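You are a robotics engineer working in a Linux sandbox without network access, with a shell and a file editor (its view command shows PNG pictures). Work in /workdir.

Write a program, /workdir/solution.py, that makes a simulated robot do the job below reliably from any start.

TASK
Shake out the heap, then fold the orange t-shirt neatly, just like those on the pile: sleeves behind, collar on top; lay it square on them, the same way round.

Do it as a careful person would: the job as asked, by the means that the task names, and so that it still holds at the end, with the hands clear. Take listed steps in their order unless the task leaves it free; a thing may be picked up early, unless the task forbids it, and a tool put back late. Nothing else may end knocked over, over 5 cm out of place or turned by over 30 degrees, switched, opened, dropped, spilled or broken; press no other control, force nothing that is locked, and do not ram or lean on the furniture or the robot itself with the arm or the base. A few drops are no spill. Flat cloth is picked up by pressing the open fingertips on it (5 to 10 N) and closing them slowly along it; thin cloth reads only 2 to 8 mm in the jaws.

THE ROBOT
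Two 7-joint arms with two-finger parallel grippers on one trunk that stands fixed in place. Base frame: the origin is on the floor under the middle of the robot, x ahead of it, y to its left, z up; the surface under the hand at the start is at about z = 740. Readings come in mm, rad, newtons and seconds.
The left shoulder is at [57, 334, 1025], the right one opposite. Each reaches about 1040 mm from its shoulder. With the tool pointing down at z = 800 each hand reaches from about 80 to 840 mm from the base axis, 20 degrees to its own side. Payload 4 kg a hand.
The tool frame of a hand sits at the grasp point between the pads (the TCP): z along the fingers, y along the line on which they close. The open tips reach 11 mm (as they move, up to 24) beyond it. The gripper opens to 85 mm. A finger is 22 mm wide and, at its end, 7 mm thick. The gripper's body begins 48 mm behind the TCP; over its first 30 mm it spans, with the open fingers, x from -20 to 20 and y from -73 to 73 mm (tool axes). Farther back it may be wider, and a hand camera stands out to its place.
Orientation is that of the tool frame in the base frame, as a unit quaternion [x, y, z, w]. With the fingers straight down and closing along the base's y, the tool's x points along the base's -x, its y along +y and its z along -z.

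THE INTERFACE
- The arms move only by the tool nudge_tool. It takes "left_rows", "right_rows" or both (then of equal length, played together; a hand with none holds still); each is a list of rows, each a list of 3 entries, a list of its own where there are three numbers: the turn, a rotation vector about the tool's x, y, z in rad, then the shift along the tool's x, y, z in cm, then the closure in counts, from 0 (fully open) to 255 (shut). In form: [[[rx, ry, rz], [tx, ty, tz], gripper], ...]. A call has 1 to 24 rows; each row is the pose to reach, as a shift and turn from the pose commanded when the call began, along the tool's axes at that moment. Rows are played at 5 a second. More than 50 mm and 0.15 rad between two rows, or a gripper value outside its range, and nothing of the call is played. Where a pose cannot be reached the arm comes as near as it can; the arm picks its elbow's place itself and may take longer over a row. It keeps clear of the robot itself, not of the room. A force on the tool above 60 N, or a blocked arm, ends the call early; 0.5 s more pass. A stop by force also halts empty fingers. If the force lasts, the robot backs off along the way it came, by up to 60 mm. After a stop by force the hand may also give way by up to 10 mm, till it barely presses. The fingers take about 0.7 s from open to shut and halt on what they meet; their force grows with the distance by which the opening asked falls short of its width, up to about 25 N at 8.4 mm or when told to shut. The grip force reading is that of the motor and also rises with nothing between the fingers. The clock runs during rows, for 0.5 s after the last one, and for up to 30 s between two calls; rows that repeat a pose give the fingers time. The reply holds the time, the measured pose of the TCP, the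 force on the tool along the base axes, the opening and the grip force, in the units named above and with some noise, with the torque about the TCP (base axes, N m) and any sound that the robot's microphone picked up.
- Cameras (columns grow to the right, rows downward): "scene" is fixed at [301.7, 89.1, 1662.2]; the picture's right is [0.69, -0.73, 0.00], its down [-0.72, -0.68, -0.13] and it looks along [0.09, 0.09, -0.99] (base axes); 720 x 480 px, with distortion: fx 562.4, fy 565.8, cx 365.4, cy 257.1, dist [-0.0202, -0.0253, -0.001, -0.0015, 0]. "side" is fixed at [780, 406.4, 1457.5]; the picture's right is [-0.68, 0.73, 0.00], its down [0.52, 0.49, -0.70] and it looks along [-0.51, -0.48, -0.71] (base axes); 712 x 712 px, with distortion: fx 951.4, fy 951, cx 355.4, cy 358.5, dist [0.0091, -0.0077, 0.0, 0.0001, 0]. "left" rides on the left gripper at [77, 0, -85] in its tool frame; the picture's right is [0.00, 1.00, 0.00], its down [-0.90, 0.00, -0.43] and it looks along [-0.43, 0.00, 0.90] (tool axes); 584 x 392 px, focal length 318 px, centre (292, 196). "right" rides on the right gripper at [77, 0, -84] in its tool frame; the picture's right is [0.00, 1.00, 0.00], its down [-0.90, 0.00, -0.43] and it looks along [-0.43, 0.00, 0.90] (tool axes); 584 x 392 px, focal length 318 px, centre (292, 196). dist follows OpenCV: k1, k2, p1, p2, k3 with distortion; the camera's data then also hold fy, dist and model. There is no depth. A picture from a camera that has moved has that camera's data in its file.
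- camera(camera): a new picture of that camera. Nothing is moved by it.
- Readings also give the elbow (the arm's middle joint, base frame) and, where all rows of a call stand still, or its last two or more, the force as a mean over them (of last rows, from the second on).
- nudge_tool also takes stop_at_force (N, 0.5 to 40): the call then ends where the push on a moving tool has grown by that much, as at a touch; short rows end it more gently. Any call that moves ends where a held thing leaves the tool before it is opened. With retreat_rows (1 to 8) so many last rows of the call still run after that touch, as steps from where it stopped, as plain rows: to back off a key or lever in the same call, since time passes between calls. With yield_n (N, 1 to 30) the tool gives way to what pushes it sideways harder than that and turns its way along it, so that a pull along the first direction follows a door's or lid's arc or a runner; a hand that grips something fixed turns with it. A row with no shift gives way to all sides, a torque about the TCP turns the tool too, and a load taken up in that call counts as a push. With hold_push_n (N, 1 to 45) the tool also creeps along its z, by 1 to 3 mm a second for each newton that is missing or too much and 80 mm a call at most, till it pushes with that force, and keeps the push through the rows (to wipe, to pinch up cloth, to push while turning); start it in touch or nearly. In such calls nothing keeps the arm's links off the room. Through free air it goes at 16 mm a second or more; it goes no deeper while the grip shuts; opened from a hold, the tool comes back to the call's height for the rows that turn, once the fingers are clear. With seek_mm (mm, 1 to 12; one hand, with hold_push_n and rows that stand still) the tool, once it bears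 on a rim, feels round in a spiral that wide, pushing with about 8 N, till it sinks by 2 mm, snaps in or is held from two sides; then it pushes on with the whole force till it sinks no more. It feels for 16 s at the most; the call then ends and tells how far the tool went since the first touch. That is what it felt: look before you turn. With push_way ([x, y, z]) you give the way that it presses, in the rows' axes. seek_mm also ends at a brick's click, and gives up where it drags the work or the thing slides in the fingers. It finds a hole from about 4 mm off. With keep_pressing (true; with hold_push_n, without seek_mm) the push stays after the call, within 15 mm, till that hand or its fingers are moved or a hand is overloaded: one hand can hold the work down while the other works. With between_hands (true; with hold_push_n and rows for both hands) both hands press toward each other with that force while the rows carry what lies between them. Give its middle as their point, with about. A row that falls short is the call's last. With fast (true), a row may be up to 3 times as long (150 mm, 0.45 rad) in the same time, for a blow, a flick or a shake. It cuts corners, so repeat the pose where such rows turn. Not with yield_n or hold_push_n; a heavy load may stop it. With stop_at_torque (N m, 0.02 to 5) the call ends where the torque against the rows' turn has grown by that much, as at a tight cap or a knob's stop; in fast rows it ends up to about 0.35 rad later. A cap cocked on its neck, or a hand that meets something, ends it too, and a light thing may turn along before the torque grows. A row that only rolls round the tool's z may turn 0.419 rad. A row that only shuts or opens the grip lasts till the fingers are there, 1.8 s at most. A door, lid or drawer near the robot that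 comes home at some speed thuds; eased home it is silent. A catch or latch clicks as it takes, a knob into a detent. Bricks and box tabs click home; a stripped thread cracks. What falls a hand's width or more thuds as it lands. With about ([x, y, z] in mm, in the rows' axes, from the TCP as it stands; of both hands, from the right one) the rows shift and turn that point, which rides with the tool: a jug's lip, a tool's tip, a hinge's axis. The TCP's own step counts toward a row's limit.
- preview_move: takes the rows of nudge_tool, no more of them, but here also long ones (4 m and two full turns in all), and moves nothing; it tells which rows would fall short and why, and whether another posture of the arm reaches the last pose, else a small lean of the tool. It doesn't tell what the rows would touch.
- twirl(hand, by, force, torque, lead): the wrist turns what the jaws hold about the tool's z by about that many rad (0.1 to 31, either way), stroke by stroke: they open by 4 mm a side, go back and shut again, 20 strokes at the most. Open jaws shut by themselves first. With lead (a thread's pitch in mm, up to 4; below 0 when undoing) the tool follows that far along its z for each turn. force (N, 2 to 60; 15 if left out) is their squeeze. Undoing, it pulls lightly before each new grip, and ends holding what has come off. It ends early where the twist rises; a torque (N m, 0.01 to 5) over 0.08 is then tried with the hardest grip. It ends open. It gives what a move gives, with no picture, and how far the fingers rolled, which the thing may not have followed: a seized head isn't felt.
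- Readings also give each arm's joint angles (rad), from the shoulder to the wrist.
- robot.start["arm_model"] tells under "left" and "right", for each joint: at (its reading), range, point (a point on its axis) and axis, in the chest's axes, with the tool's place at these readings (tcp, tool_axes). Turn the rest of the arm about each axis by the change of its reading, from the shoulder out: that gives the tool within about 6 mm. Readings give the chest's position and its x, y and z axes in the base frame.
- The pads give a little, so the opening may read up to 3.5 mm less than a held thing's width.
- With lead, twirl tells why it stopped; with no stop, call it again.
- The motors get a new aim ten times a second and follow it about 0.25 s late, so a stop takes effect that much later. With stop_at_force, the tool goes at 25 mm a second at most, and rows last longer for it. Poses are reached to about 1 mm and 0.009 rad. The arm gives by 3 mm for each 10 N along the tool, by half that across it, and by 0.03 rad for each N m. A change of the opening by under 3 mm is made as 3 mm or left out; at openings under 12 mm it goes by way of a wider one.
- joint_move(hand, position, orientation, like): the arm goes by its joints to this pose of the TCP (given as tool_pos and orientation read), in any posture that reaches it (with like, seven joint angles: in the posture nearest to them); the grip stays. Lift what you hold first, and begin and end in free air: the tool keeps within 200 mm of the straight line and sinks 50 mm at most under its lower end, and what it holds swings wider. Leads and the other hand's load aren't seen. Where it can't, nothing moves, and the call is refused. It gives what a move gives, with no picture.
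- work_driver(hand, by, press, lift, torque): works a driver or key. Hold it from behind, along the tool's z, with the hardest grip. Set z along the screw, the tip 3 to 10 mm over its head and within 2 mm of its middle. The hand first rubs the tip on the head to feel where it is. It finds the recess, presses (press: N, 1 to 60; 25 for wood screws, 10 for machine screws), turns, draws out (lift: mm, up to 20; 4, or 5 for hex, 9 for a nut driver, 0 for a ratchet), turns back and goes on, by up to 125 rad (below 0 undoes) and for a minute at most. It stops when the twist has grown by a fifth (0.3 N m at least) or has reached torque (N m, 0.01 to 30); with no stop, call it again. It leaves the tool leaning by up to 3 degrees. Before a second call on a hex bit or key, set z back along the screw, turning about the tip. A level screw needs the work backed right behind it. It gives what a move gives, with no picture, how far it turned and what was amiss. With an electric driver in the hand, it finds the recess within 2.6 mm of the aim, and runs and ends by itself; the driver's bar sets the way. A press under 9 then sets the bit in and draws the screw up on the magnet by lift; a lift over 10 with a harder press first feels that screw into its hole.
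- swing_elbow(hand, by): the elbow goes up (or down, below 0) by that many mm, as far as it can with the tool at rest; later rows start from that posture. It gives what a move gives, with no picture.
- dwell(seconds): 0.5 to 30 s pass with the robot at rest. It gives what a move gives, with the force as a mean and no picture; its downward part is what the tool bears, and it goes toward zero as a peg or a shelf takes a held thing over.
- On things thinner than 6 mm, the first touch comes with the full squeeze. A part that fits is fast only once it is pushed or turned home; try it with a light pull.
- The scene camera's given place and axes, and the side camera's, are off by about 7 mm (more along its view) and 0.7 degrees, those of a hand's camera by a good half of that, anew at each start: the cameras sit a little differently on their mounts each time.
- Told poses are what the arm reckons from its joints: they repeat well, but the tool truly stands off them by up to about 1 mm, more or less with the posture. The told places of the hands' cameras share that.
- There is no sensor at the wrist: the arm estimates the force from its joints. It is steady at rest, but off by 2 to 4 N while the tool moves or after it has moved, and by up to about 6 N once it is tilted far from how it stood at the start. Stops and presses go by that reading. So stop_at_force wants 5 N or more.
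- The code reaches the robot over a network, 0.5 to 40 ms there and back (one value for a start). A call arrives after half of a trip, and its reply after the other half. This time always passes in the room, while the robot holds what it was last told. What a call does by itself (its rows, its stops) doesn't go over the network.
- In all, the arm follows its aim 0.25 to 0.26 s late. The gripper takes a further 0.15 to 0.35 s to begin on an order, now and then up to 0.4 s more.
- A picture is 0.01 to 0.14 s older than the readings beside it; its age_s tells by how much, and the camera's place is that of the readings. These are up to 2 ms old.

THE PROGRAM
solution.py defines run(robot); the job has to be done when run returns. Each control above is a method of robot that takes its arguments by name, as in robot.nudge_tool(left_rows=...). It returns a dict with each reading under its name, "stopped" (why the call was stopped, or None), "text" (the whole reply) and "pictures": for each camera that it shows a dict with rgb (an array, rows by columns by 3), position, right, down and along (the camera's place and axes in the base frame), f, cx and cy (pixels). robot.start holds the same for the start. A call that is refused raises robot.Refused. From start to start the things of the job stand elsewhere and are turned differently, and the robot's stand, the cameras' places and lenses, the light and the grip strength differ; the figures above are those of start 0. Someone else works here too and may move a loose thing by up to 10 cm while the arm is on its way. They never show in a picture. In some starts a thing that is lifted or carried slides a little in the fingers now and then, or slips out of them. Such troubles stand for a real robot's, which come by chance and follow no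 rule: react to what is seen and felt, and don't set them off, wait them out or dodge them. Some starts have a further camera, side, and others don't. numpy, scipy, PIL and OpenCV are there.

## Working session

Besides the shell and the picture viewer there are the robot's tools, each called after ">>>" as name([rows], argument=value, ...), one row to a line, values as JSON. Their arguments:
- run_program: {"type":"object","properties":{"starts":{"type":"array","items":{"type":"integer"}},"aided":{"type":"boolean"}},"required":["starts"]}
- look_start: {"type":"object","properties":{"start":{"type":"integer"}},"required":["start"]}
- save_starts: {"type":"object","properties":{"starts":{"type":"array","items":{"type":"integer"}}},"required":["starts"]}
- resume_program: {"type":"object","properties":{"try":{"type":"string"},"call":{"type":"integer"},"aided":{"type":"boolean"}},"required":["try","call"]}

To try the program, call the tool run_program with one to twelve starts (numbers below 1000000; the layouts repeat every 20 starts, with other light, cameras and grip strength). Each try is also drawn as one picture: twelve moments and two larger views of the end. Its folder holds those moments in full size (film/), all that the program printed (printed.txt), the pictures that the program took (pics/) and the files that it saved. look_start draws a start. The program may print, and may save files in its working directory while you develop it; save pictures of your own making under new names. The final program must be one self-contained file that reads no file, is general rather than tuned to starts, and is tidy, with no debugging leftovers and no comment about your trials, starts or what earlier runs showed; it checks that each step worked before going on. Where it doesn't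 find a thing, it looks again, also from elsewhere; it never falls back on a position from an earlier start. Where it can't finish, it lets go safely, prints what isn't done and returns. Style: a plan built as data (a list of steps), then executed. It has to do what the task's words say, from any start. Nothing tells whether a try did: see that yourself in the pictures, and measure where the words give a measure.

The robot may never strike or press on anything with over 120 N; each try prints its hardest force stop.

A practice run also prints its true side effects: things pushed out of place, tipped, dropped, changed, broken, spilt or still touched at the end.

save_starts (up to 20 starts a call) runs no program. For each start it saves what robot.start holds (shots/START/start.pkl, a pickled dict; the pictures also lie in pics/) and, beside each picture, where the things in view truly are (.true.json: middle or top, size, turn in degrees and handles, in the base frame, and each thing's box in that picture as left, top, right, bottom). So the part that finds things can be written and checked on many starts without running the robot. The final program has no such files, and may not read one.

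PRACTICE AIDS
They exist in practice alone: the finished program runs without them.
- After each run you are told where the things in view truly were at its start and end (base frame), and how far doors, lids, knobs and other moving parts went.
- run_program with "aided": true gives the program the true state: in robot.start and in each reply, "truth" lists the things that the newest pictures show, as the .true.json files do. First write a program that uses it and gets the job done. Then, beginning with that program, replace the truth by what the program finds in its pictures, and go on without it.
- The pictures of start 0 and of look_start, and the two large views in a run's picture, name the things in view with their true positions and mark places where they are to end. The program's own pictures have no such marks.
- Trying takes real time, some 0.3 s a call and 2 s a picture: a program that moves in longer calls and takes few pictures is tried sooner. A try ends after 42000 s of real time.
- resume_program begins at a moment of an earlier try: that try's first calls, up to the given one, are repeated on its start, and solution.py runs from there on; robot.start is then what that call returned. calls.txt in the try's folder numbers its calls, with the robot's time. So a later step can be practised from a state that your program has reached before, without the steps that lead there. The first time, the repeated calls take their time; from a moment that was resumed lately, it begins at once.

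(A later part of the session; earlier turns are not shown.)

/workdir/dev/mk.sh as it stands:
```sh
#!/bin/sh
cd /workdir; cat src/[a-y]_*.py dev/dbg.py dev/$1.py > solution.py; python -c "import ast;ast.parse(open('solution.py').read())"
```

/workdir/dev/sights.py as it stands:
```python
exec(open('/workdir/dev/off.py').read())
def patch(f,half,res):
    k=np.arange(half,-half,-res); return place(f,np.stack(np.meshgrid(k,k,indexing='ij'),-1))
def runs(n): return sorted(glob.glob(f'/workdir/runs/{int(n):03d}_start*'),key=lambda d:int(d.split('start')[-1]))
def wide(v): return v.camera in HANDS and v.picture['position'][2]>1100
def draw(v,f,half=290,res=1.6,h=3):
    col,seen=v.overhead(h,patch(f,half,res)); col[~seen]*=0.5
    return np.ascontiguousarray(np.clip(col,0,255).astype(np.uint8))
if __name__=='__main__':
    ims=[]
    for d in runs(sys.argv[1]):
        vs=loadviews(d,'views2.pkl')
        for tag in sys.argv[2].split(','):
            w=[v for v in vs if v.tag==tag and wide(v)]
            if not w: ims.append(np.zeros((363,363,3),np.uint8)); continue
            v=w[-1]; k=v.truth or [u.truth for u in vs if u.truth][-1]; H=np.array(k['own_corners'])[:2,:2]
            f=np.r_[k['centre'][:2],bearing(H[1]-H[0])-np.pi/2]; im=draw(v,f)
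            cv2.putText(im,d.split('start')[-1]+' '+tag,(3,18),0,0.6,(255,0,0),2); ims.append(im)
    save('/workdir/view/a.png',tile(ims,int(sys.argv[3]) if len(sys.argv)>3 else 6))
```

```bash
cd /workdir; cat src/h_tracks.py src/i_steps.py dev/dbg.py
```

```text
# ------------------------------------------------------------------ tracks

SLEEVE_LAY = [(110, 406), (10, 336), (90, 236), (200, 126), (320, 36), (370, 18), (390, 45)]
HEM_LAY = [(400, 480), (452, 436), (422, 376), (314, 246), (188, 126), (70, 36), (22, 14), (6, 42)]
LIFT_ROWS = 6
CREASE = 91.0
SIDE_GRIPS, SIDE_SLACKS = (22, 305), (6, 14)
SHOULDER_GRIP, HALF_END = (384, 66), 0


def track_in(frame, rows):
    """Rows of [along, left, height, ridge, opening, grounded, tilt] in a frame, as a track."""
    rows = np.array(rows, float)
    return np.c_[place(frame, rows[:, :2]), rows[:, 2], rows[:, 3] + frame[2], rows[:, 4:]]


def lay_tracks(frame, half, path):
    """Two tracks, side by side, that lay hanging cloth along a path of (along, height)."""
    return [track_in(frame, [[along, side * half, height, ACROSS, 30 * ((along, height) == path[-1]), 0, 0]
                             for along, height in path]) for side in (1, -1)]


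def lift_tracks(grips, frame, half, path):
    """Two tracks that pinch the cloth at two places, lift it, turn it to a frame and lay it there."""
    facing = frame[2] + wrap(bearing(grips[0] - grips[1]) - ACROSS - frame[2])
    start = np.r_[(grips[0] + grips[1]) / 2, facing, norm(grips[0] - grips[1]) / 2]
    end = np.r_[place(frame, [path[0][0], 0]), frame[2], half]
    bars = start + np.array([0, 0, 0.05, 0.3, 0.55, 0.8])[:, None] * (end - start)
    heights = path[0][1] * np.array([0, 0.004, 0.28, 0.6, 0.82, 0.95])
    return [np.vstack([np.c_[place(bars[:, :3], bars[:, 3:] * [0, side]), heights, bars[:, 2] + ACROSS,
                             38 * (heights == 0), heights < 5, np.zeros(LIFT_ROWS)], laying])
            for side, laying in zip((1, -1), lay_tracks(frame, half, path))]


def arc(frame, start, end, inward, opening, landing, brush, steps):
    """The track that rolls an edge up against a finger set down at start, turns it over to end and brushes it down."""
    start, end, time = np.array(start, float), np.array(end, float), np.linspace(0, 1, steps + 1)[1:]
    ridge, part = inward - ACROSS, 0.25 * (1 - np.cos(np.pi * time)) + 0.5 * time
    heights = 2 + landing * time + 0.41 * norm(end - start) * np.sin(np.pi * time)
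    return track_in(frame, [[*(start - opening / 2 * heading(inward)), -1, ridge, opening, 1, 0.07],
                            [*start, 1.5, ridge, 0, 1, 0.07]]
                    + [[*(start + p * (end - start)), h, ridge, 0, 0, -0.35 * p] for p, h in zip(part, heights)]
                    + [[*(end + brush * heading(inward)), 36, ridge, 22, 0, -0.35]])


def side_tracks(frame, side, edges=(BODY_HALF, 200), creases=(CREASE, CREASE), steps=8):
    """The tracks at hem and sleeve that fold a side over, so that it creases this far from the middle."""
    return [arc(frame, (along, side * (out - 28)), (along, side * (2 * crease - out + 28 + slack)),
                -side * ACROSS, 38, landing, 24, steps)
            for along, out, crease, slack, landing in zip(SIDE_GRIPS, edges, creases, SIDE_SLACKS, (8, 12))]


def half_tracks(frame, start=0.0, end=0.0, steps=10):
    """The tracks that bring the shoulders down on the hem, their middle going from start to end across."""
    along, out = SHOULDER_GRIP
    return [arc(frame, (along, start + side * out), (HALF_END, end + side * out), np.pi, 44, 16, 38, steps)
            for side in (1, -1)]


def push_track(frames, along, height):
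    """The track of open fingers that press on a place of the cloth and slide it through these frames."""
    frames = np.vstack([frames, frames[-1]])
    rows = np.tile([0, 0, height, 0, 76, 1, 0.0], (len(frames), 1))
    rows[:, :2], rows[:, 3] = place(frames, (along, 0)), frames[:, 2]
    rows[-1, 2], rows[-1, 4] = 50, OPEN
    return rows


def draw_track(pile, edge_point, end):
    """The track that scoops up an edge of a packet beside the pile and draws it up and across, in the pile's frame."""
    along, left = edge_point
    side, bite = np.sign(left), 46
    lefts = [side * (FOLDED_HALF + 60)] + list(np.linspace(side * (FOLDED_HALF + 20), end[1], 9)[[0, 1, 3, 4, 5, 6, 7, 8]])
    heights = [40, 85, 115, 146, 150, 148, 132, 102, 70]
    alongs = np.interp(range(len(heights)), [0, 3], [along, end[0]])
    return track_in(pile, [[along, left + side * (bite - 29), -2, 0, 58, 1, 0.2 * side],
                           [along, left + side * bite, -1, 0, 0, 1, 0.5 * side]]
                    + [[*row, 0, 0, 0, 0] for row in zip(alongs, lefts, heights)]
                    + [[end[0], end[1] - side * 18, 92, 0, 30, 0, 0]])


# ---------------------------------------------------------- a place to work

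FOOTPRINT = both_sides(np.array([(0, 0), (0, 80), (0, 160), (85, 160), (170, 160), (260, 170), (300, 190),
                                 (350, 190), (400, 120), (430, 50), (210, 0), (330, 60), (100, 60)], float))
STRIP = both_sides(stroke((0, 0), (0, 85), (400, 85), (430, 50), (420, 0))[::4])
ONE_HANDED, AWKWARD = 3.0, 4.0


def lattice(*axes):
    return np.stack(np.meshgrid(*axes), -1).reshape(-1, len(axes))


def best_frames(frames, costs, parts, count, found=()):
    """The cheapest few frames with their costs; the costly parts are added only while a frame can still win."""
    found = list(found)
    for cost, frame in sorted(zip(costs, map(tuple, frames))):
        bound = found[count - 1][0] if len(found) >= count else NO_WAY
        for part in parts:
            cost += part(np.array(frame)) if cost < bound else 0
        if cost < bound:
            bisect.insort(found, (cost, frame))
    return found


def room_cost(frames, outline, chart):
    """Grows where an outline comes near other things or the table's edge, or lies beyond an arm's reach."""
    room = sample(chart.room, place(frames[:, None], outline)).min(-1)
    ends = place(frames[:, None], [(0, 0), (400, 0)])
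    far = np.maximum(*(norm(ends - SHOULDER[hand][:2]).max(-1) for hand in HANDS))
    return (np.maximum(30 - room, 0) / 20)**2 + NO_WAY * ((room < -10) | (far > 1100))


def side_cost(frame, side, chart):
    tracks = side_tracks(frame, side, steps=2)
    cost = share_out(tracks, 1, chart)[0]
    return cost if cost < ONE_HANDED else min(cost, ONE_HANDED + sum(give_to_one(t, 1, chart)[0] for t in tracks))


def half_cost(frame, chart):
    return share_out(half_tracks(frame, steps=3), 4, chart)[0]


def work_places(chart, order, pile):
    """Frames in which the hands, in this order, can lay the shirt and then fold it, the best first."""
    parts = [lambda frame: share_out(lay_tracks(frame, 145, HEM_LAY), 0, chart, [order])[0],
             lambda frame: min(half_cost(frame, chart), AWKWARD + 2),
             lambda frame: side_cost(frame, 1, chart),
             lambda frame: side_cost(frame, -1, chart)]

    def search(frames, found):
        turning = 0.5 * wrap(frames[:, 2] + np.pi - pile[2])**2 / np.pi
        return best_frames(frames, room_cost(frames, FOOTPRINT, chart) + turning, parts, 6, found)

    found = search(lattice(np.arange(0, 1000, 40), np.arange(-1000, 1000, 40), np.arange(-15, 15) * np.pi / 15), [])
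    for _, frame in found[:3]:
        found = search(frame + lattice([-14, 0, 14], [-14, 0, 14], [-0.07, 0, 0.07]), found)
    return [(cost, np.array(frame)) for cost, frame in found]


def strip_places(chart, frame):
    """Frames near its present one in which the strip is easier to fold in half, the best first."""
    moves = lattice(np.arange(-200, 201, 20), np.arange(-200, 201, 20), np.arange(-4, 5) * 0.1)
    middles = np.r_[place(frame, (215, 0)), frame[2]] + moves
    frames = np.c_[place(middles, (-215, 0)), middles[:, 2]]
    costs = room_cost(frames, STRIP, chart) + norm(moves * [1, 1, 250]) / 150
    return [(cost, np.array(frame)) for cost, frame in best_frames(frames, costs, [lambda f: half_cost(f, chart)], 4)]


def sweeps(start, goal):
    """Smooth ways, bent to either side, of sliding a frame to a goal."""
    time = np.linspace(0, 1, 13)[:, None]
    aside = heading(bearing(goal[:2] - start[:2]) + ACROSS)
    straight = start + time * np.r_[goal[:2] - start[:2], wrap(goal[2] - start[2])]
    return [straight + np.r_[aside * bend, 0] * np.sin(np.pi * time) for bend in range(-300, 301, 30)]


def sweep_cost(frames, chart):
    """Grows with the length of a way, and where a packet on it nears things or hangs over the table's edge."""
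    rim = place(frames[1:, None], FOLDED[::4])
    crowding = np.maximum(25 - sample(chart.to_things, rim).min(-1), 0) / 12
    overhang = np.maximum(-5 - sample(chart.room, rim).min(-1), 0) / 25
    return norm(np.diff(frames[:, :2], axis=0)).sum() / 300 + (crowding**2 + overhang**2).max()


# ------------------------------------------------------------------- steps

BESIDE = 288.0
SURVEY = [(-120, 260), (220, 200), (220, -250), (-120, -330)]


class Folder:
    """The steps of the job. Each looks first, and raises a Setback if things are not as it needs them."""

    def __init__(self, robot):
        self.arms = Arms(robot)
        self.eyes = Eyes(self.arms)
        self.chart = self.eyes.chart
        self.pile = self.frame = None
        self.places, self.open_sides = {}, []

    def see_pile(self):
        sight = self.eyes.find("pile", PILE_HEIGHT - 10, 450)
        self.pile, misfit = find_pile(*sight)
        if misfit > 6:
            raise Setback("the pile does not look like folded shirts")
        return sight

    def work_places(self, order):
        if order not in self.places:
            self.places[order] = work_places(self.chart, order, self.pile)
        return self.places[order]

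    def take_hold(self, job, sight, radius=150):
        """Pinches the cloth at the starts of a job's tracks, unless it has moved since it was seen."""
        approach(self.arms, job)
        changes = [self.eyes.change_near(hand, "shirt", sight, 3, radius) for hand in job]
        print("changes", changes)
        if max(changes) > 2500:
            raise Setback("the shirt has been moved")
        press(self.arms, job)
        pinch(self.arms, job)

    def hang_and_lay(self, job, sight, frame, radius):
        self.take_hold(job, sight, radius)
        carry(self.arms, job, slice(2, LIFT_ROWS + 1))
        shake(self.arms, job, LIFT_ROWS, frame[2])
        carry(self.arms, job, slice(LIFT_ROWS + 1, -1))
        let_go(self.arms, job)

    def survey(self):
        """Charts the free table around the heap and finds the pile."""
        heap = GRID[self.eyes.find("shirt").mask].mean(0)
        for spot in place([*heap, bearing(heap)], SURVEY):
            view = self.eyes.look_at(np.maximum(spot, [250, -np.inf]))
            self.chart.update(view, self.eyes.shirt)
            self.eyes.notice([view])
        self.see_pile()

    def shake_out(self):
        """Lifts the heap by its two farthest tips, shakes it and draws it out over the table."""
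        sight = self.eyes.find("shirt", distance=520)
        tips = sorted(farthest_tips(sight.mask), key=lambda tip: norm(tip - SHOULDER["left"][:2])
                      - norm(tip - SHOULDER["right"][:2]))
        options = []
        for cost, frame in self.work_places(HANDS)[:12]:
            for shift in (0, -60, 60):
                shifted = np.r_[place(frame, (shift, 0)), frame[2]]
                for grips, crossing in ((tips, 0), (tips[::-1], 10)):
                    lift_cost, job = share_out(lift_tracks(grips, shifted, 192, SLEEVE_LAY), 0.3, self.chart, [HANDS])
                    options.append((lift_cost + 0.3 * cost + abs(shift) / 40 + crossing, job, shifted))
        cost, job, frame = cheapest(options, "lift the heap")
        print("shake", cost, frame, tips, [style for _, style in job.values()])
        self.hang_and_lay(job, sight, frame, 45)
        self.frame = np.r_[place(frame, (100, 0)), frame[2]]
        self.eyes.places["shirt"] = place(frame, (270, 0))

    def spread(self):
        """Lifts the shirt by the corners of its hem, shakes it and lays it flat, face down."""
        sight = self.eyes.find("shirt")
        hem, misfit = find_hem(sight.mask, self.frame)
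        print("hem", hem, misfit, local(self.frame, hem), print_of(*sight).sum() * 4)
        if misfit > 14:
            raise Setback("the hem does not show")
        face_up = print_of(*sight).sum() * CELL**2 > 300
        grips = [tip_of(sight.mask, hem_corner(sight.mask, hem, side), 27) for side in ((-1, 1) if face_up else (1, -1))]
        options = []
        for order in (HANDS, HANDS[::-1]):
            for cost, frame in self.work_places(order):
                lift_cost, job = share_out(lift_tracks(grips, frame, 145, HEM_LAY), 0.5, self.chart, [order])
                options.append((lift_cost + cost, job, frame))
            if any(job for _, job, _ in options):
                break
        cost, job, frame = cheapest(options, "lift the hem")
        print("spread", cost, frame, grips, [style for _, style in job.values()])
        self.hang_and_lay(job, sight, frame, 150)
        self.frame, self.open_sides = frame, [1, -1]
        self.eyes.places["shirt"] = place(frame, (215, 0))

    def see_flat(self):
        sight = self.eyes.find("shirt", 5)
        self.frame, misfit = find_shirt(sight.mask, self.frame, self.open_sides)
        along = np.array([20, 60, 100, 160, 220, 280, 330, 370])
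        print("flat", self.frame, misfit, "L", edge(sight.mask, self.frame, along, 1), "R", edge(sight.mask, self.frame, along, -1))
        if misfit > 9 or print_of(*sight).sum() * CELL**2 > 300:
            raise Setback("the shirt does not lie flat on its face")
        return sight

    def turn_over(self, job, sight):
        self.take_hold(job, sight)
        carry(self.arms, job)
        let_go(self.arms, job)

    def fold_side(self):
        """Folds a side and its sleeve over the back; the second side is made parallel to the first."""
        sight = self.see_flat()
        side = max(self.open_sides, key=lambda side: side_cost(self.frame, side, self.chart))
        creases = np.full(2, CREASE)
        if len(self.open_sides) == 1:
            along = np.arange(30, 361, 15.0)
            first = np.polyval(np.polyfit(along, edge(sight.mask, self.frame, along, -side), 1), SIDE_GRIPS) - CREASE
            creases += np.clip(0.5 * first.mean() - first, -8, 8)

        edges = np.clip(edge(sight.mask, self.frame, SIDE_GRIPS, side), (145, 175), (165, 215))
        tracks = side_tracks(self.frame, side, edges, creases)
        cost, job = share_out(tracks, 1, self.chart)
        print("both", cost, job and [style for _, style in job.values()], side, edges, creases)
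        self.open_sides.remove(side)
        if cost < ONE_HANDED + 1:
            return self.turn_over(job, sight)
        self.turn_over(cheapest([give_to_one(tracks[1], 3, self.chart)], "fold a sleeve in")[1], sight)
        sight = self.eyes.find("shirt", 5)
        self.frame, _ = find_shirt(sight.mask, self.frame, self.open_sides)
        edges[0] = edge(sight.mask, self.frame, SIDE_GRIPS[:1], side)[0]
        print("corner", edge(sight.mask, self.frame, np.arange(10, 400, 30), side))
        if edges[0] > CREASE + 25:
            track = side_tracks(self.frame, side, edges, creases)[0]
            self.turn_over(cheapest([give_to_one(track, 3, self.chart)], "fold a side in")[1], sight)

    def push(self, job):
        approach(self.arms, job)
        press(self.arms, job)
        carry(self.arms, job, slice(1, -1))
        let_go(self.arms, job)

    def make_room(self):
        """Slides the strip to where both hands can fold it in half, if it does not lie there."""
        self.see_flat()
        staying = share_out(half_tracks(self.frame), 4, self.chart)[0]
        if staying < AWKWARD:
            return
        options = [(staying - 1, "stay", self.frame)]
        for cost, goal in strip_places(self.chart, self.frame):
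            way = np.linspace(self.frame, goal, 5)
            both, job = share_out([push_track(way, along, 1.5) for along in (90, 340)], 0, self.chart)
            options.append((cost + 0.2 * both, job, goal))
            one, job = give_to_one(push_track(way, 215, 1.5), 1, self.chart)
            options.append((cost + 0.2 * one + 2, job, goal))
        cost, job, goal = cheapest(options, "slide the strip")
        print("NOTE slide", round(staying, 1), round(cost, 1), len(job), goal - self.frame)
        if job != "stay":
            self.push(job)
            self.frame, self.eyes.places["shirt"] = goal, place(goal, (215, 0))

    def fold_in_half(self):
        """Takes the strip by its shoulders and lays them on the hem."""
        sight = self.see_flat()
        start, end = (np.median(midline(sight.mask, self.frame, np.arange(a, a + 101, 10.0))) for a in (280, 20))
        cost, job = share_out(half_tracks(self.frame, start, end), 4, self.chart)
        print("half", start, end, cost, job and [style for _, style in job.values()])
        cheapest([(cost, job)], "fold the strip in half")
        self.turn_over(job, sight)
        self.eyes.places["shirt"] = place(self.frame, (105, 0))

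    def see_packet(self, height=12):
        sight = self.eyes.find("shirt", height, 450)
        self.frame, misfit = find_packet(*sight)
        along, across = np.arange(-90, 91, 30.0), np.c_[np.zeros(5), np.arange(-70, 71, 35)]
        print("packet", self.frame, misfit, "L", edge(sight.mask, self.frame, along, 1), "R", edge(sight.mask, self.frame, along, -1),
              "top", extent(sight.mask, self.frame, across, (1, 0)), "fold", extent(sight.mask, self.frame, across, (-1, 0)),
              "collar", 100 * collar_contrast(*sight, self.frame))
        truthline()
        return sight

    def line_up(self):
        """Slides the folded shirt beside the pile and turns it the same way round."""
        self.see_pile()
        for _ in range(4):
            self.see_packet()
            along, left = local(self.pile, self.frame)
            print("beside", along, left, np.degrees(wrap(self.frame[2] - self.pile[2])))
            if abs(along) < 20 and abs(abs(left) - BESIDE) < 22 and abs(wrap(self.frame[2] - self.pile[2])) < 0.06:
                return
            goals = [np.r_[place(self.pile, (0, side * BESIDE)), self.pile[2]] for side in (1, -1)]
            ways = sorted(((sweep_cost(way, self.chart), way) for goal in goals for way in sweeps(self.frame, goal)),
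                          key=lambda option: option[0])[:5]
            options = []
            for way_cost, way in ways:
                for dropped in (0, 3, 6, 9):
                    cost, job = give_to_one(push_track(way[:len(way) - dropped], 0, 4), 0, self.chart)
                    options.append((cost + way_cost + 2 * dropped, job))
            cost, job = cheapest(options, "slide the folded shirt")
            (track, style), = job.values()
            print("push", cost, list(job), style, len(track), track[0, :4], track[-1, :4], ways[0][0])
            self.push(job)
            self.eyes.places["shirt"] = track[-1, :2]
        raise Setback("the folded shirt did not come to lie beside the pile")

    def lay_on_pile(self):
        """Pinches the folded shirt's near edge and draws it up onto the pile."""
        self.see_pile()
        sight = self.see_packet()
        side = np.sign(local(self.pile, self.frame)[1])
        half = np.median(edge(sight.mask, self.frame, np.arange(-35, 6, 10.0), -side))
        grip = local(self.pile, place(self.frame, (-15, -side * half)))
        cost, job = cheapest([give_to_one(draw_track(self.pile, grip, (-11, -side * (half - 26))), 50, self.chart)],
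                             "draw the shirt onto the pile")
        print("draw", cost, list(job), [style for _, style in job.values()], grip, half)
        self.turn_over(job, sight)
        self.eyes.places["shirt"] = self.pile[:2]

    def inspect(self):
        self.see_packet(PILE_HEIGHT + 16)
        print("on pile", local(self.pile, self.frame), np.degrees(wrap(self.frame[2] - self.pile[2])))


import time, pickle
_log=open('log.txt','w'); _t=[time.time()]
def print(*a): _log.write(' '.join(map(str,a))+'\n'); _log.flush()
np.set_printoptions(suppress=True,linewidth=200,precision=2)
def show(arms,tag=''):
    l=arms.reading; t=time.time(); d=t-_t[0]; _t[0]=t
    print(f'[{d:3.0f}]',tag,'t',l['time_s'],*[f"{h[0]} p{np.round(arms.pose(h)[:3]).astype(int)} F{l[h+'_ft_force']} w{l[h+'_width']}" for h in HANDS])
def shirt_truth(rep):
    t=rep.get('truth')
    if isinstance(t,dict): t=t.get('things',t)
    for k in t or []:
        if 'orange' in k['name']: return k
def snap(arms,*cams):
    k=None
    for c in cams: k=shirt_truth(arms.robot.camera(camera=c)) or k
    if k: print('   truth',np.array(k['own_corners'],int).tolist(),'neck',k['neck'],'open',k['lies_open'],'top',k['top_z'])
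    return k
def tframe(k):
    H=np.array(k['own_corners'][0][:2]); N=np.array(k['neck'][:2]); al=bearing(N-H)-np.arctan2(158,418)
    return np.r_[H+158*heading(al+np.pi/2),al]
def peek(arms,P,hand='right',H=480):
    arms.park(OTHER[hand]); arms.travel(hand,eye_pose(hand,np.asarray(P,float),H),slack=400); return snap(arms,hand)
class NoChart: to_things=np.full(GRID.shape[:2],500.); room=to_things
def fix(arms):
    for h in HANDS: arms.opening[h]=float(np.clip(arms.read(h,'width'),0,85))
def slide_track(f0,f1,pt,h,w=80,n=6,rot=1.0):
    out=[]
    for t in np.linspace(0,1,n+1):
        mid=place(f0,pt)*(1-t)+place(f1,pt)*t
        out.append([*mid,h,f0[2]+rot*(f1[2]-f0[2])*t+np.pi/2,w,1])
    return np.array(out)
def about(f,pt,d,da): 
    m=place(f,pt)+d; return np.r_[place(np.r_[m,f[2]+da],-np.array(pt,float)),f[2]+da]
def do_slide(arms,job):
    approach(arms,job); show(arms,'hover'); press(arms,job); show(arms,'pressed'); carry(arms,job); show(arms,'slid'); snap(arms,'side')
    let_go(arms,{h:np.zeros(2) for h in job})
_views=[]; _tag=['']
def _picture(self,camera):
    rep=self.arms.robot.camera(camera=camera); v=View(rep['pictures'][camera],self.arms,camera); v.correct(self.mounts.get(camera,np.zeros(2)))
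    v.truth=shirt_truth(rep); v.tag=_tag[0]; v.camera=camera; v.tip=self.arms.pose(camera) if camera in HANDS else None; _views.append(v.__dict__); pickle.dump(_views,open('views2.pkl','wb')); return v
Eyes.picture=_picture
_move=Arms.move
def _logged(self,paths,fast=False):
    r=_move(self,paths,fast); m={h:round(self.miss(h,np.atleast_2d(p)[-1])) for h,p in paths.items()}
    if r or max(m.values())>14: print('   !move',r,m,'fast' if fast else '',*[self.read(h,'joint angles') for h in paths])
    return r
Arms.move=_logged
def _traced(name):
    f=globals()[name]
    def g(arms,*a,**k):
        try: return f(arms,*a,**k)
        finally: show(arms,name)
    globals()[name]=g
for _n in ('approach','press','pinch','carry','shake','let_go'): _traced(_n)
def truthline():
    k=_views[-1]['truth'] if _views else None
    if k: print('   truth',np.array(k['own_corners'],int).tolist(),'neck',k['neck'],'open',k['lies_open'],'top',k['top_z'])
def steps(F,*names):
    for n in names:
        _tag[0]=n; print('==',n)
        try: getattr(F,n)()
        except Setback as e:
            print('SETBACK',e); show(F.arms); snap(F.arms,'scene'); return False
        finally: pickle.dump((F.chart.room,F.chart.to_things,F.pile,F.frame),open('state.pkl','wb'))
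    return True
import os,glob,re
def number(): return max(int(os.path.basename(d)[:3]) for d in glob.glob('/workdir/runs/[0-9]*'))
def restore(robot,run):
    F=Folder.__new__(Folder); F.arms=Arms(robot); fix(F.arms)
    E=F.eyes=Eyes.__new__(Eyes); E.arms=F.arms; F.chart=E.chart=Chart(); E.chart.update=lambda *a:None
    F.chart.room,F.chart.to_things,F.pile,F.frame=pickle.load(open(f'/workdir/runs/{run}/state.pkl','rb'))
    E.mounts={h:np.zeros(2) for h in HANDS}
    for l in open(f'/workdir/runs/{run}/log.txt'):
        if l.startswith('mount'): E.mounts[l.split()[1]]=np.array(re.findall(r'-?[\d.]+',l),float)
    k=shirt_truth(robot.camera(camera='scene')) or shirt_truth(robot.start)
    E.places={'pile':F.pile[:2]}
    if k: E.places['shirt']=np.array(k['centre'][:2])
    E.shirt=None; F.places={}; F.open_sides=[]
    return F
def watch_pose(eye,target):
    d=np.array(target,float)-eye; way=bearing(d); lean=np.arctan2(norm(d[:2]),-d[2])+CAMERA_TILT
    pose=np.r_[eye,way,lean*heading(way),OPEN]; pose[:3]+=tool_axes(pose)@(UP*tip_length(OPEN)-CAMERA_ON_TOOL); return pose
_shots=[0]
def shot(arms,cam,tag=''):
    im=arms.robot.camera(camera=cam)['pictures'][cam]['rgb']; im=np.ascontiguousarray(im[...,::-1]); cv2.putText(im,tag,(100,50),0,0.6,(0,0,255),2)
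    cv2.imwrite(f'shot{_shots[0]:02d}.png',im); _shots[0]+=1; show(arms,tag)
```

```bash
cd /workdir; dev/mk.sh x7; cat dev/brief.py dev/stages.py dev/strips.py; python -c "
import solution" ; ls; df -h /workdir | tail -1
```

```text
import sys,glob,re
# one compact block per start: pinch widths, warnings, setbacks, results
for d in sorted(glob.glob(f'/workdir/runs/{int(sys.argv[1]):03d}_start*'),key=lambda d:int(d.split('start')[-1])):
    out=[]; 
    for l in open(d+'/log.txt'):
        l=l.strip()
        if l.startswith('=='): out.append('|'+l[3:].replace('fold_','').replace('_out','').replace('in_','').replace('lay_on_','').replace('survey',''))
        elif re.match(r'\[ *\d+\] pinch',l): out.append('w'+'/'.join(w for w in re.findall(r' w([\d.]+)',l) if float(w)<80))
        elif l.startswith('changes'):
            m=max(map(float,re.findall(r'\(([\d.]+)\)',l)))
            if m>500: out.append(f'chg{m:.0f}')
        elif l.startswith('flat'): out.append('m'+re.search(r'\] ([\d.]+)',l).group(1)[:4])
        elif l.startswith('push'): out.append('push')
        elif l.startswith(('both','spread ','shake ')): out.append('c'+l.split()[1][:4])
        elif l.startswith('half '): out.append('c'+l.split()[3][:4])
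        elif l.startswith('!move') and 'fast' not in l: out.append(l[:l.index('}')+1][:110])
        elif l.startswith(('SETBACK','on pile','NOTE')): out.append(l[:110])
    print(d.split('start')[-1],' '.join(out))
exec(open('/workdir/dev/sights.py').read().split("if __name__")[0])
# usage: stages.py run tag:index,... [half] [cols] [starts]
ims=[]
half=int(sys.argv[3]) if len(sys.argv)>3 else 200
only=sys.argv[5].split(',') if len(sys.argv)>5 else None
N=int(os.environ.get('N',320))
for d in runs(sys.argv[1]):
    if only and d.split('start')[-1] not in only: continue
    vs=loadviews(d,'views2.pkl')
    for spec in sys.argv[2].split(','):
        tag,i=(spec+':0').split(':')[:2]
        w=[v for v in vs if v.tag==tag and v.camera in HANDS and v.picture['position'][2]>1080 and v.truth and abs(v.tip[2]-TABLE)>220]
        def centred(v):
            p=project(v.picture,np.array(v.truth['centre'],float)); return abs(p[0]-292)<70 and abs(p[1]-150)<80
        w=[v for v in w if centred(v)]
        try: v=w[int(i)]
        except IndexError: ims.append(np.zeros((N,N,3),np.uint8)); continue
        k=v.truth; H=np.array(k['own_corners'])[:2,:2]
        f=np.r_[k['centre'][:2],bearing(H[1]-H[0])-np.pi/2]; im=draw(v,f,half,2*half/N,k['centre'][2]-TABLE)[:N,:N]
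        im=np.ascontiguousarray(im)
        cv2.putText(im,d.split('start')[-1]+' '+spec,(3,18),0,0.55,(255,0,0),2); ims.append(im)
save('/workdir/view/a.png',tile(ims,int(sys.argv[4]) if len(sys.argv)>4 else 6))
exec(open('/workdir/dev/sights.py').read().split("if __name__")[0])
ims=[]; tag=sys.argv[2]; idx=int(sys.argv[3])
for n in sys.argv[1].split(','):
  for d in runs(n):
    vs=loadviews(d,'views2.pkl')
    w=[v for v in vs if v.tag==tag and v.camera in HANDS and v.truth and v.tip[2]-TABLE>220]
    try: v=w[idx]
    except IndexError: continue
    col,seen=v.overhead(5); m=patch_of('shirt',col,seen); P=GRID[m]; (c,(a,b),ang)=cv2.minAreaRect(P.astype(np.float32))
    ang=np.radians(ang+(90 if b>a else 0)); 
    if (np.array(v.truth['neck'][:2])-c)@heading(ang)<0: ang+=np.pi
    pts=place([*c,ang],np.stack(np.meshgrid(np.arange(230,-230,-1.0),np.arange(125,-125,-1.0),indexing='ij'),-1))
    col,_=v.overhead(5,pts); g=col*(170/np.percentile(col[100:350,70:180,0],50))
    im=np.ascontiguousarray(np.clip(g,0,255).astype(np.uint8)); cv2.putText(im,d.split('/')[-1].replace('_start',' '),(70,300),0,0.55,(0,0,255),2); ims.append(im)
save('/workdir/view/a.png',tile(ims,int(sys.argv[4]) if len(sys.argv)>4 else 5))
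dev
log.txt
pics
runs
shots
solution.py
src
src_027
start0
view
/dev/vda        252G  3.3G   78G   4% /
```

>>> run_program(starts=[62,63,65,66,67,69,70,72,74,75,76,78], aided=true)

```text
start 62: the program ran to its end; ended at 310 s after 129 calls; force stops 0; side effects: none; picture: runs/030_start62/film.png
truly, at the start (base frame, mm): small orange t-shirt middle [651.0, 142.0, 772.0], its own corners (two of the hem, then the upper outer ends) [[729.0, 158.0, 741.0], [658.0, 140.0, 741.0], [589.0, 233.0, 741.0], [716.0, 74.0, 741.0]], the middle of its top edge [565.0, 154.0, 745.0], 21% lying open; squeezer cone middle [623.0, 419.0, 773.0], turned -83.0 degrees; pip ring middle [710.0, 429.0, 759.0], turned -83.0 degrees; squeezer beaker middle [655.0, 528.0, 787.0], turned -83.0 degrees
truly, at the end (base frame, mm): small orange t-shirt middle [671.0, -211.0, 806.0], its own corners (two of the hem, then the upper outer ends) [[739.0, -190.0, 802.0], [691.0, -282.0, 804.0], [687.0, -329.0, 798.0], [675.0, -111.0, 797.0]], the middle of its top edge [800.0, -244.0, 799.0], 34% lying open; folded teal t-shirt middle [692.0, -222.0, 783.0], turned -113.0 degrees; folded blue t-shirt middle [700.0, -218.0, 762.0], turned -116.0 degrees; linen board middle [698.0, -220.0, 746.0], turned -114.0 degrees; squeezer cone middle [623.0, 419.0, 773.0], turned -83.0 degrees; squeezer beaker middle [655.0, 528.0, 787.0], turned -83.0 degrees

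start 63: the program ran to its end; ended at 366 s after 146 calls; force stops 0; side effects: none; picture: runs/030_start63/film.png
truly, at the start (base frame, mm): small orange t-shirt middle [605.0, 123.0, 772.0], its own corners (two of the hem, then the upper outer ends) [[677.0, 157.0, 741.0], [613.0, 122.0, 741.0], [522.0, 195.0, 741.0], [685.0, 73.0, 741.0]], the middle of its top edge [519.0, 112.0, 745.0], 20% lying open; folded teal t-shirt middle [549.0, -294.0, 783.0], turned -68.0 degrees; squeezer cone middle [568.0, 357.0, 773.0], turned -91.0 degrees; folded blue t-shirt middle [557.0, -287.0, 762.0], turned -71.0 degrees; linen board middle [552.0, -288.0, 746.0], turned -70.0 degrees; squeezer beaker middle [616.0, 460.0, 787.0], turned -91.0 degrees; pip ring middle [655.0, 355.0, 759.0], turned -91.0 degrees; squeezer board middle [674.0, 411.0, 746.0], turned -91.0 degrees
truly, at the end (base frame, mm): small orange t-shirt middle [536.0, -296.0, 808.0], its own corners (two of the hem, then the upper outer ends) [[577.0, -228.0, 802.0], [610.0, -332.0, 805.0], [588.0, -325.0, 810.0], [523.0, -238.0, 810.0]], the middle of its top edge [638.0, -251.0, 798.0], 29% lying open; folded teal t-shirt middle [549.0, -294.0, 783.0], turned -68.0 degrees; folded blue t-shirt middle [557.0, -287.0, 762.0], turned -71.0 degrees; linen board middle [552.0, -288.0, 746.0], turned -70.0 degrees; squeezer cone middle [568.0, 357.0, 773.0], turned -91.0 degrees; squeezer beaker middle [616.0, 460.0, 787.0], turned -91.0 degrees; pip ring middle [655.0, 355.0, 759.0], turned -91.0 degrees

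start 65: the program ran to its end; ended at 99 s after 35 calls; force stops 0; side effects: none; picture: runs/030_start65/film.png
truly, at the start (base frame, mm): small orange t-shirt middle [390.0, -582.0, 772.0], its own corners (two of the hem, then the upper outer ends) [[459.0, -622.0, 741.0], [394.0, -589.0, 741.0], [403.0, -473.0, 741.0], [394.0, -677.0, 741.0]], the middle of its top edge [333.0, -517.0, 745.0], 20% lying open; squeezer cone middle [642.0, -393.0, 773.0], turned -140.0 degrees; pip ring middle [697.0, -460.0, 759.0], turned -140.0 degrees
truly, at the end (base frame, mm): small orange t-shirt middle [494.0, -585.0, 748.0], its own corners (two of the hem, then the upper outer ends) [[410.0, -814.0, 747.0], [257.0, -535.0, 742.0], [495.0, -351.0, 748.0], [650.0, -701.0, 763.0]], the middle of its top edge [455.0, -588.0, 746.0], 65% lying open

start 66: the program ran to its end; ended at 281 s after 125 calls; force stops 0; side effects: none; picture: runs/030_start66/film.png
truly, at the start (base frame, mm): small orange t-shirt middle [605.0, -477.0, 772.0], its own corners (two of the hem, then the upper outer ends) [[656.0, -538.0, 741.0], [606.0, -485.0, 741.0], [655.0, -379.0, 741.0], [576.0, -567.0, 741.0]], the middle of its top edge [573.0, -396.0, 745.0], 21% lying open; folded teal t-shirt middle [365.0, -734.0, 783.0], turned -128.0 degrees; folded blue t-shirt middle [377.0, -737.0, 762.0], turned -131.0 degrees; linen board middle [372.0, -733.0, 746.0], turned -129.0 degrees
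truly, at the end (base frame, mm): small orange t-shirt middle [346.0, -730.0, 806.0], its own corners (two of the hem, then the upper outer ends) [[472.0, -675.0, 768.0], [350.0, -817.0, 812.0], [356.0, -772.0, 807.0], [371.0, -626.0, 797.0]], the middle of its top edge [435.0, -800.0, 795.0], 31% lying open; folded teal t-shirt middle [362.0, -737.0, 783.0], turned -128.0 degrees; folded blue t-shirt middle [377.0, -737.0, 762.0], turned -131.0 degrees; linen board middle [372.0, -733.0, 746.0], turned -129.0 degrees

start 67: the program ran to its end; ended at 262 s after 118 calls; force stops 0; side effects: none; picture: runs/030_start67/film.png
truly, at the start (base frame, mm): small orange t-shirt middle [392.0, -386.0, 772.0], its own corners (two of the hem, then the upper outer ends) [[465.0, -417.0, 741.0], [397.0, -393.0, 741.0], [391.0, -276.0, 741.0], [407.0, -480.0, 741.0]], the middle of its top edge [327.0, -329.0, 745.0], 21% lying open; squeezer beaker middle [475.0, 9.0, 787.0], turned -91.0 degrees; squeezer cover middle [618.0, -103.0, 785.0], turned -91.0 degrees; squeezer strainer middle [600.0, 11.0, 765.0], turned -91.0 degrees; pip ring middle [515.0, -96.0, 759.0], turned -91.0 degrees; squeezer board middle [534.0, -41.0, 746.0], turned -91.0 degrees; squeezer cone middle [428.0, -94.0, 773.0], turned -91.0 degrees; citrus squeezer leaflet middle [880.0, 57.0, 873.0], turned -91.0 degrees
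truly, at the end (base frame, mm): small orange t-shirt middle [344.0, -745.0, 808.0], its own corners (two of the hem, then the upper outer ends) [[411.0, -620.0, 782.0], [419.0, -796.0, 799.0], [382.0, -788.0, 811.0], [323.0, -670.0, 818.0]], the middle of its top edge [454.0, -746.0, 798.0], 28% lying open; folded teal t-shirt middle [361.0, -743.0, 783.0], turned -90.0 degrees; folded blue t-shirt middle [371.0, -740.0, 762.0], turned -93.0 degrees; linen board middle [366.0, -739.0, 746.0], turned -91.0 degrees

start 69: the program ran to its end; ended at 272 s after 124 calls; force stops 0; side effects: none; picture: runs/030_start69/film.png
truly, at the start (base frame, mm): small orange t-shirt middle [525.0, -381.0, 772.0], its own corners (two of the hem, then the upper outer ends) [[600.0, -358.0, 741.0], [532.0, -383.0, 741.0], [453.0, -298.0, 741.0], [597.0, -443.0, 741.0]], the middle of its top edge [438.0, -380.0, 745.0], 21% lying open; squeezer beaker middle [586.0, -21.0, 787.0], turned -87.0 degrees; squeezer cone middle [546.0, -127.0, 773.0], turned -87.0 degrees; pip ring middle [633.0, -122.0, 759.0], turned -87.0 degrees; squeezer board middle [648.0, -66.0, 746.0], turned -87.0 degrees; squeezer strainer middle [711.0, -9.0, 765.0], turned -87.0 degrees; squeezer cover middle [736.0, -121.0, 785.0], turned -87.0 degrees; folded teal t-shirt middle [575.0, -848.0, 783.0], turned -74.0 degrees; folded blue t-shirt middle [585.0, -835.0, 762.0], turned -77.0 degrees; linen board middle [579.0, -842.0, 746.0], turned -75.0 degrees
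truly, at the end (base frame, mm): small orange t-shirt middle [566.0, -867.0, 804.0], its own corners (two of the hem, then the upper outer ends) [[598.0, -719.0, 769.0], [656.0, -909.0, 809.0], [626.0, -903.0, 802.0], [478.0, -776.0, 800.0]], the middle of its top edge [680.0, -829.0, 795.0], 33% lying open; folded teal t-shirt middle [575.0, -848.0, 783.0], turned -74.0 degrees; folded blue t-shirt middle [585.0, -835.0, 762.0], turned -77.0 degrees; linen board middle [579.0, -842.0, 746.0], turned -75.0 degrees

start 70: the program ran to its end; ended at 354 s after 131 calls; force stops 0; side effects: none; picture: runs/030_start70/film.png
truly, at the start (base frame, mm): small orange t-shirt middle [572.0, -113.0, 772.0], its own corners (two of the hem, then the upper outer ends) [[650.0, -128.0, 741.0], [578.0, -118.0, 741.0], [548.0, -5.0, 741.0], [607.0, -201.0, 741.0]], the middle of its top edge [496.0, -70.0, 745.0], 21% lying open; squeezer cone middle [600.0, 202.0, 773.0], turned -96.0 degrees; squeezer beaker middle [655.0, 301.0, 787.0], turned -96.0 degrees; pip ring middle [686.0, 193.0, 759.0], turned -96.0 degrees; folded teal t-shirt middle [498.0, -463.0, 783.0], turned -92.0 degrees; folded blue t-shirt middle [511.0, -458.0, 762.0], turned -95.0 degrees; squeezer board middle [710.0, 247.0, 746.0], turned -96.0 degrees; linen board middle [504.0, -459.0, 746.0], turned -93.0 degrees; squeezer cover middle [788.0, 178.0, 785.0], turned -96.0 degrees; squeezer strainer middle [780.0, 293.0, 765.0], turned -96.0 degrees
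truly, at the end (base frame, mm): small orange t-shirt middle [476.0, -459.0, 807.0], its own corners (two of the hem, then the upper outer ends) [[500.0, -382.0, 808.0], [529.0, -513.0, 801.0], [535.0, -548.0, 822.0], [454.0, -394.0, 804.0]], the middle of its top edge [595.0, -418.0, 795.0], 30% lying open; folded teal t-shirt middle [498.0, -468.0, 783.0], turned -92.0 degrees; folded blue t-shirt middle [511.0, -458.0, 762.0], turned -95.0 degrees; linen board middle [504.0, -459.0, 746.0], turned -93.0 degrees; squeezer beaker middle [655.0, 301.0, 787.0], turned -96.0 degrees

start 72: the program ran to its end; ended at 307 s after 102 calls; force stops 0; side effects: small tee is still touched; picture: runs/030_start72/film.png
truly, at the start (base frame, mm): small orange t-shirt middle [395.0, 395.0, 772.0], its own corners (two of the hem, then the upper outer ends) [[474.0, 387.0, 741.0], [401.0, 390.0, 741.0], [361.0, 500.0, 741.0], [437.0, 310.0, 741.0]], the middle of its top edge [315.0, 430.0, 745.0], 21% lying open; squeezer cone middle [433.0, 629.0, 773.0], turned -90.0 degrees; pip ring middle [520.0, 628.0, 759.0], turned -90.0 degrees; squeezer cover middle [623.0, 624.0, 785.0], turned -90.0 degrees; folded teal t-shirt middle [421.0, -41.0, 783.0], turned -80.0 degrees; squeezer beaker middle [479.0, 732.0, 787.0], turned -90.0 degrees; squeezer board middle [539.0, 684.0, 746.0], turned -90.0 degrees; folded blue t-shirt middle [432.0, -29.0, 762.0], turned -83.0 degrees; linen board middle [425.0, -36.0, 746.0], turned -81.0 degrees; squeezer strainer middle [604.0, 737.0, 765.0], turned -90.0 degrees
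truly, at the end (base frame, mm): small orange t-shirt middle [610.0, 237.0, 748.0], its own corners (two of the hem, then the upper outer ends) [[533.0, 438.0, 762.0], [625.0, 441.0, 772.0], [632.0, 157.0, 766.0], [603.0, 171.0, 755.0]], the middle of its top edge [657.0, 68.0, 748.0], 49% lying open; folded blue t-shirt middle [432.0, -29.0, 762.0], turned -83.0 degrees; linen board middle [425.0, -36.0, 746.0], turned -81.0 degrees; folded teal t-shirt middle [421.0, -41.0, 783.0], turned -80.0 degrees

start 74: the program ran to its end; ended at 296 s after 123 calls; force stops 0; side effects: none; picture: runs/030_start74/film.png
truly, at the start (base frame, mm): small orange t-shirt middle [570.0, -464.0, 772.0], its own corners (two of the hem, then the upper outer ends) [[649.0, -453.0, 741.0], [577.0, -467.0, 741.0], [513.0, -370.0, 741.0], [631.0, -536.0, 741.0]], the middle of its top edge [485.0, -448.0, 745.0], 21% lying open; squeezer beaker middle [646.0, -73.0, 787.0], turned -96.0 degrees; squeezer cone middle [590.0, -172.0, 773.0], turned -96.0 degrees; pip ring middle [677.0, -181.0, 759.0], turned -96.0 degrees; squeezer board middle [700.0, -127.0, 746.0], turned -96.0 degrees; squeezer strainer middle [771.0, -81.0, 765.0], turned -96.0 degrees; squeezer cover middle [779.0, -196.0, 785.0], turned -96.0 degrees
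truly, at the end (base frame, mm): small orange t-shirt middle [615.0, -551.0, 752.0], its own corners (two of the hem, then the upper outer ends) [[712.0, -512.0, 750.0], [683.0, -595.0, 750.0], [558.0, -661.0, 747.0], [648.0, -498.0, 752.0]], the middle of its top edge [729.0, -596.0, 742.0], 33% lying open; folded teal t-shirt middle [529.0, -830.0, 783.0], turned -111.0 degrees; folded blue t-shirt middle [538.0, -831.0, 762.0], turned -113.0 degrees; linen board middle [535.0, -828.0, 746.0], turned -112.0 degrees; pip ring middle [677.0, -181.0, 759.0], turned -96.0 degrees; squeezer cone middle [590.0, -172.0, 773.0], turned -96.0 degrees; squeezer cover middle [779.0, -196.0, 785.0], turned -96.0 degrees

start 75: the program ran to its end; ended at 287 s after 127 calls; force stops 0; side effects: none; picture: runs/030_start75/film.png
truly, at the start (base frame, mm): small orange t-shirt middle [530.0, -412.0, 772.0], its own corners (two of the hem, then the upper outer ends) [[572.0, -479.0, 741.0], [530.0, -419.0, 741.0], [592.0, -321.0, 741.0], [489.0, -497.0, 741.0]], the middle of its top edge [509.0, -327.0, 745.0], 21% lying open; folded teal t-shirt middle [210.0, -686.0, 783.0], turned -146.0 degrees; folded blue t-shirt middle [216.0, -695.0, 762.0], turned -148.0 degrees; linen board middle [217.0, -688.0, 746.0], turned -147.0 degrees
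truly, at the end (base frame, mm): small orange t-shirt middle [191.0, -675.0, 806.0], its own corners (two of the hem, then the upper outer ends) [[337.0, -679.0, 772.0], [202.0, -765.0, 808.0], [87.0, -695.0, 789.0], [240.0, -574.0, 811.0]], the middle of its top edge [257.0, -779.0, 795.0], 31% lying open; folded teal t-shirt middle [205.0, -690.0, 783.0], turned -145.0 degrees; folded blue t-shirt middle [216.0, -695.0, 762.0], turned -148.0 degrees; linen board middle [217.0, -688.0, 746.0], turned -147.0 degrees

start 76: the program ran to its end; ended at 350 s after 129 calls; force stops 0; side effects: none; picture: runs/030_start76/film.png
truly, at the start (base frame, mm): small orange t-shirt middle [641.0, -28.0, 772.0], its own corners (two of the hem, then the upper outer ends) [[713.0, -60.0, 741.0], [645.0, -34.0, 741.0], [642.0, 82.0, 741.0], [654.0, -121.0, 741.0]], the middle of its top edge [577.0, 31.0, 745.0], 21% lying open; folded teal t-shirt middle [607.0, -394.0, 783.0], turned -78.0 degrees; folded blue t-shirt middle [617.0, -383.0, 762.0], turned -81.0 degrees; squeezer cone middle [706.0, 285.0, 773.0], turned -94.0 degrees
truly, at the end (base frame, mm): small orange t-shirt middle [596.0, -409.0, 806.0], its own corners (two of the hem, then the upper outer ends) [[649.0, -329.0, 803.0], [692.0, -474.0, 815.0], [611.0, -452.0, 803.0], [620.0, -372.0, 806.0]], the middle of its top edge [710.0, -385.0, 795.0], 28% lying open; folded teal t-shirt middle [607.0, -395.0, 783.0], turned -78.0 degrees; folded blue t-shirt middle [617.0, -383.0, 762.0], turned -81.0 degrees; linen board middle [611.0, -389.0, 746.0], turned -79.0 degrees

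start 78: the program ran to its end; ended at 293 s after 123 calls; force stops 0; side effects: none; picture: runs/030_start78/film.png
truly, at the start (base frame, mm): small orange t-shirt middle [451.0, 421.0, 772.0], its own corners (two of the hem, then the upper outer ends) [[487.0, 492.0, 741.0], [457.0, 425.0, 741.0], [341.0, 429.0, 741.0], [545.0, 430.0, 741.0]], the middle of its top edge [389.0, 361.0, 745.0], 21% lying open; squeezer cone middle [319.0, 687.0, 773.0], turned -50.0 degrees; pip ring middle [386.0, 743.0, 759.0], turned -50.0 degrees; squeezer beaker middle [287.0, 796.0, 787.0], turned -50.0 degrees
truly, at the end (base frame, mm): small orange t-shirt middle [759.0, 131.0, 807.0], its own corners (two of the hem, then the upper outer ends) [[788.0, 215.0, 809.0], [875.0, 126.0, 802.0], [830.0, 89.0, 803.0], [730.0, 160.0, 815.0]], the middle of its top edge [850.0, 208.0, 795.0], 31% lying open; folded teal t-shirt middle [767.0, 145.0, 783.0], turned -49.0 degrees; folded blue t-shirt middle [772.0, 154.0, 762.0], turned -52.0 degrees; linen board middle [768.0, 152.0, 746.0], turned -51.0 degrees
```

```bash
cd /workdir; python dev/brief.py 30; N=250 python dev/stages.py 30 line_up:0,lay_on_pile:-1,inspect:-1 170 6
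```

```text
62 | |shake c3.25 w4.0/4.0 |spread c9.48 w4.0/4.0 |side m4.03 c0.73 w4.4/3.2 |side m3.54 c0.80 w4.0/3.2 |make_room m3.84 NOTE slide 9.0 7.5 2 [  22.26 -100.28    0.3 ] |half m2.73 c6.67 w4.4/5.2 |line_up push |pile chg1124 w10.8 |inspect on pile [-3.28  4.77] 8.835203419128456
63 | |shake c3.01 w3.8/3.2 |spread c8.61 w3.8/3.8 |side m3.12 c0.50 w3.2/3.5 |side m1.98 c0.35 w3.2/3.5 |make_room m2.16 NOTE slide 7.1 5.1 2 [-55.61 -18.96  -0.1 ] |half m1.61 c4.79 w3.2/5.1 |line_up push push push |pile chg1340 w7.7 |inspect on pile [-4.11  4.68] 1.899111916486302
65 | |shake c6.48 w3.2/4.0 |spread SETBACK the arms have no way to lift the hem
66 | |shake c4.89 w3.7/3.7 |spread c12.9 w3.7/3.2 |side m1.54 c100. w4.4 w3.9 |side m1.86 c0.83 w3.9/3.7 |make_room m2.04 NOTE slide 8.2 5.6 2 [-60.  80.   0.] |half m2.53 c3.52 w3.9/3.7 |line_up push |pile chg740 w8.5 |inspect on pile [-1.57 -1.38] 2.714059157451785
67 | |shake c3.33 w4.1/3.5 |spread c9.74 w3.5/4.3 |side m2.18 c100. w4.1 w4.1 |side m1.95 c0.57 w4.1/3.5 |make_room m2.24 |half m2.39 c4.46 w4.3/6.1 |line_up push |pile w10.4 |inspect on pile [-5.79  0.8 ] 8.04028768676455
69 | |shake c3.79 w4.8/3.9 |spread c10.1 w3.7/4.8 |side m2.70 c100. w2.8 w3.9 |side m2.13 c1.41 w2.8/6.9 |make_room m4.10 |half m4.09 c2.54 w4.4/5.3 |line_up push push |pile w9.7 |inspect on pile [-1.76 -3.78] 1.998211523272543
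70 | |shake c2.29 w4.8/3.1 |spread c6.24 w3.1/4.1 |side m3.43 c0.88 w4.1/4.1 |side m2.50 c0.63 w4.4/3.1 |make_room m2.98 NOTE slide 5.0 3.1 2 [101.2   -3.51   0.1 ] |half m3.57 c2.84 chg1188 w4.4/4.8 |line_up push push |pile chg1032 w8.5 |inspect on pile [-6.44 10.66] 7.483549442902703
72 | |shake c2.80 w4.5/3.5 |spread c6.98 w4.8/4.8 |side m3.86 c1.15 w3.8/3.5 |side m4.15 c0.77 w3.8/5.8 |make_room m3.43 NOTE slide 5.1 3.3 2 [135.76 -81.57   0.3 ] |half m4.01 c1.93 w4.5/0.0 SETBACK a pinch did not take enough of the cloth
74 | |shake c4.91 w4.8/3.6 |spread c12.9 w2.8/4.4 |side m4.59 c100. w3.6 |side m3.14 c0.94 chg908 w2.4/4.0 |make_room m2.77 NOTE slide 100.0 5.2 2 [  -0.45 -123.16    0.4 ] |half m3.01 c4.36 w2.8/3.6 |line_up push push push push SETBACK the folded shirt did not come to lie beside the pile
75 | |shake c4.53 w2.0/4.0 |spread c12.8 w3.6/2.9 |side m4.73 c100. w4.0 w3.2 |side m3.05 c1.77 w3.6/5.2 |make_room m4.58 NOTE slide 8.7 7.6 2 [32.91  2.82  0.1 ] |half m3.24 c4.64 chg2168 w4.0/4.4 |line_up push |pile chg736 w8.1 |inspect on pile [ 2.17 -1.89] -2.7943559291905755
76 | |shake c2.73 w4.5/4.5 |spread c7.57 w4.5/4.5 |side m2.84 c1.87 w4.0/6.0 |side m2.85 c0.31 w2.5/3.5 |make_room m3.19 NOTE slide 4.6 2.6 2 [-100.  -20.    0.] |half m2.16 c2.11 w4.5/4.8 |line_up push |pile chg1540 w11.2 |inspect on pile [-4.   -6.51] 7.673781036841072
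78 | |shake c3.80 w4.3/5.5 |spread c8.02 w3.1/4.3 |side m3.43 c100. w4.3 w3.9 |side m2.53 c1.13 w3.9/2.0 |make_room m1.55 NOTE slide 5.0 3.1 2 [-16.41 -33.87   0.1 ] |half m1.93 c2.95 w3.5/3.1 |line_up push |pile w8.6 |inspect on pile [-1.5  -4.38] 6.471298401772804
```

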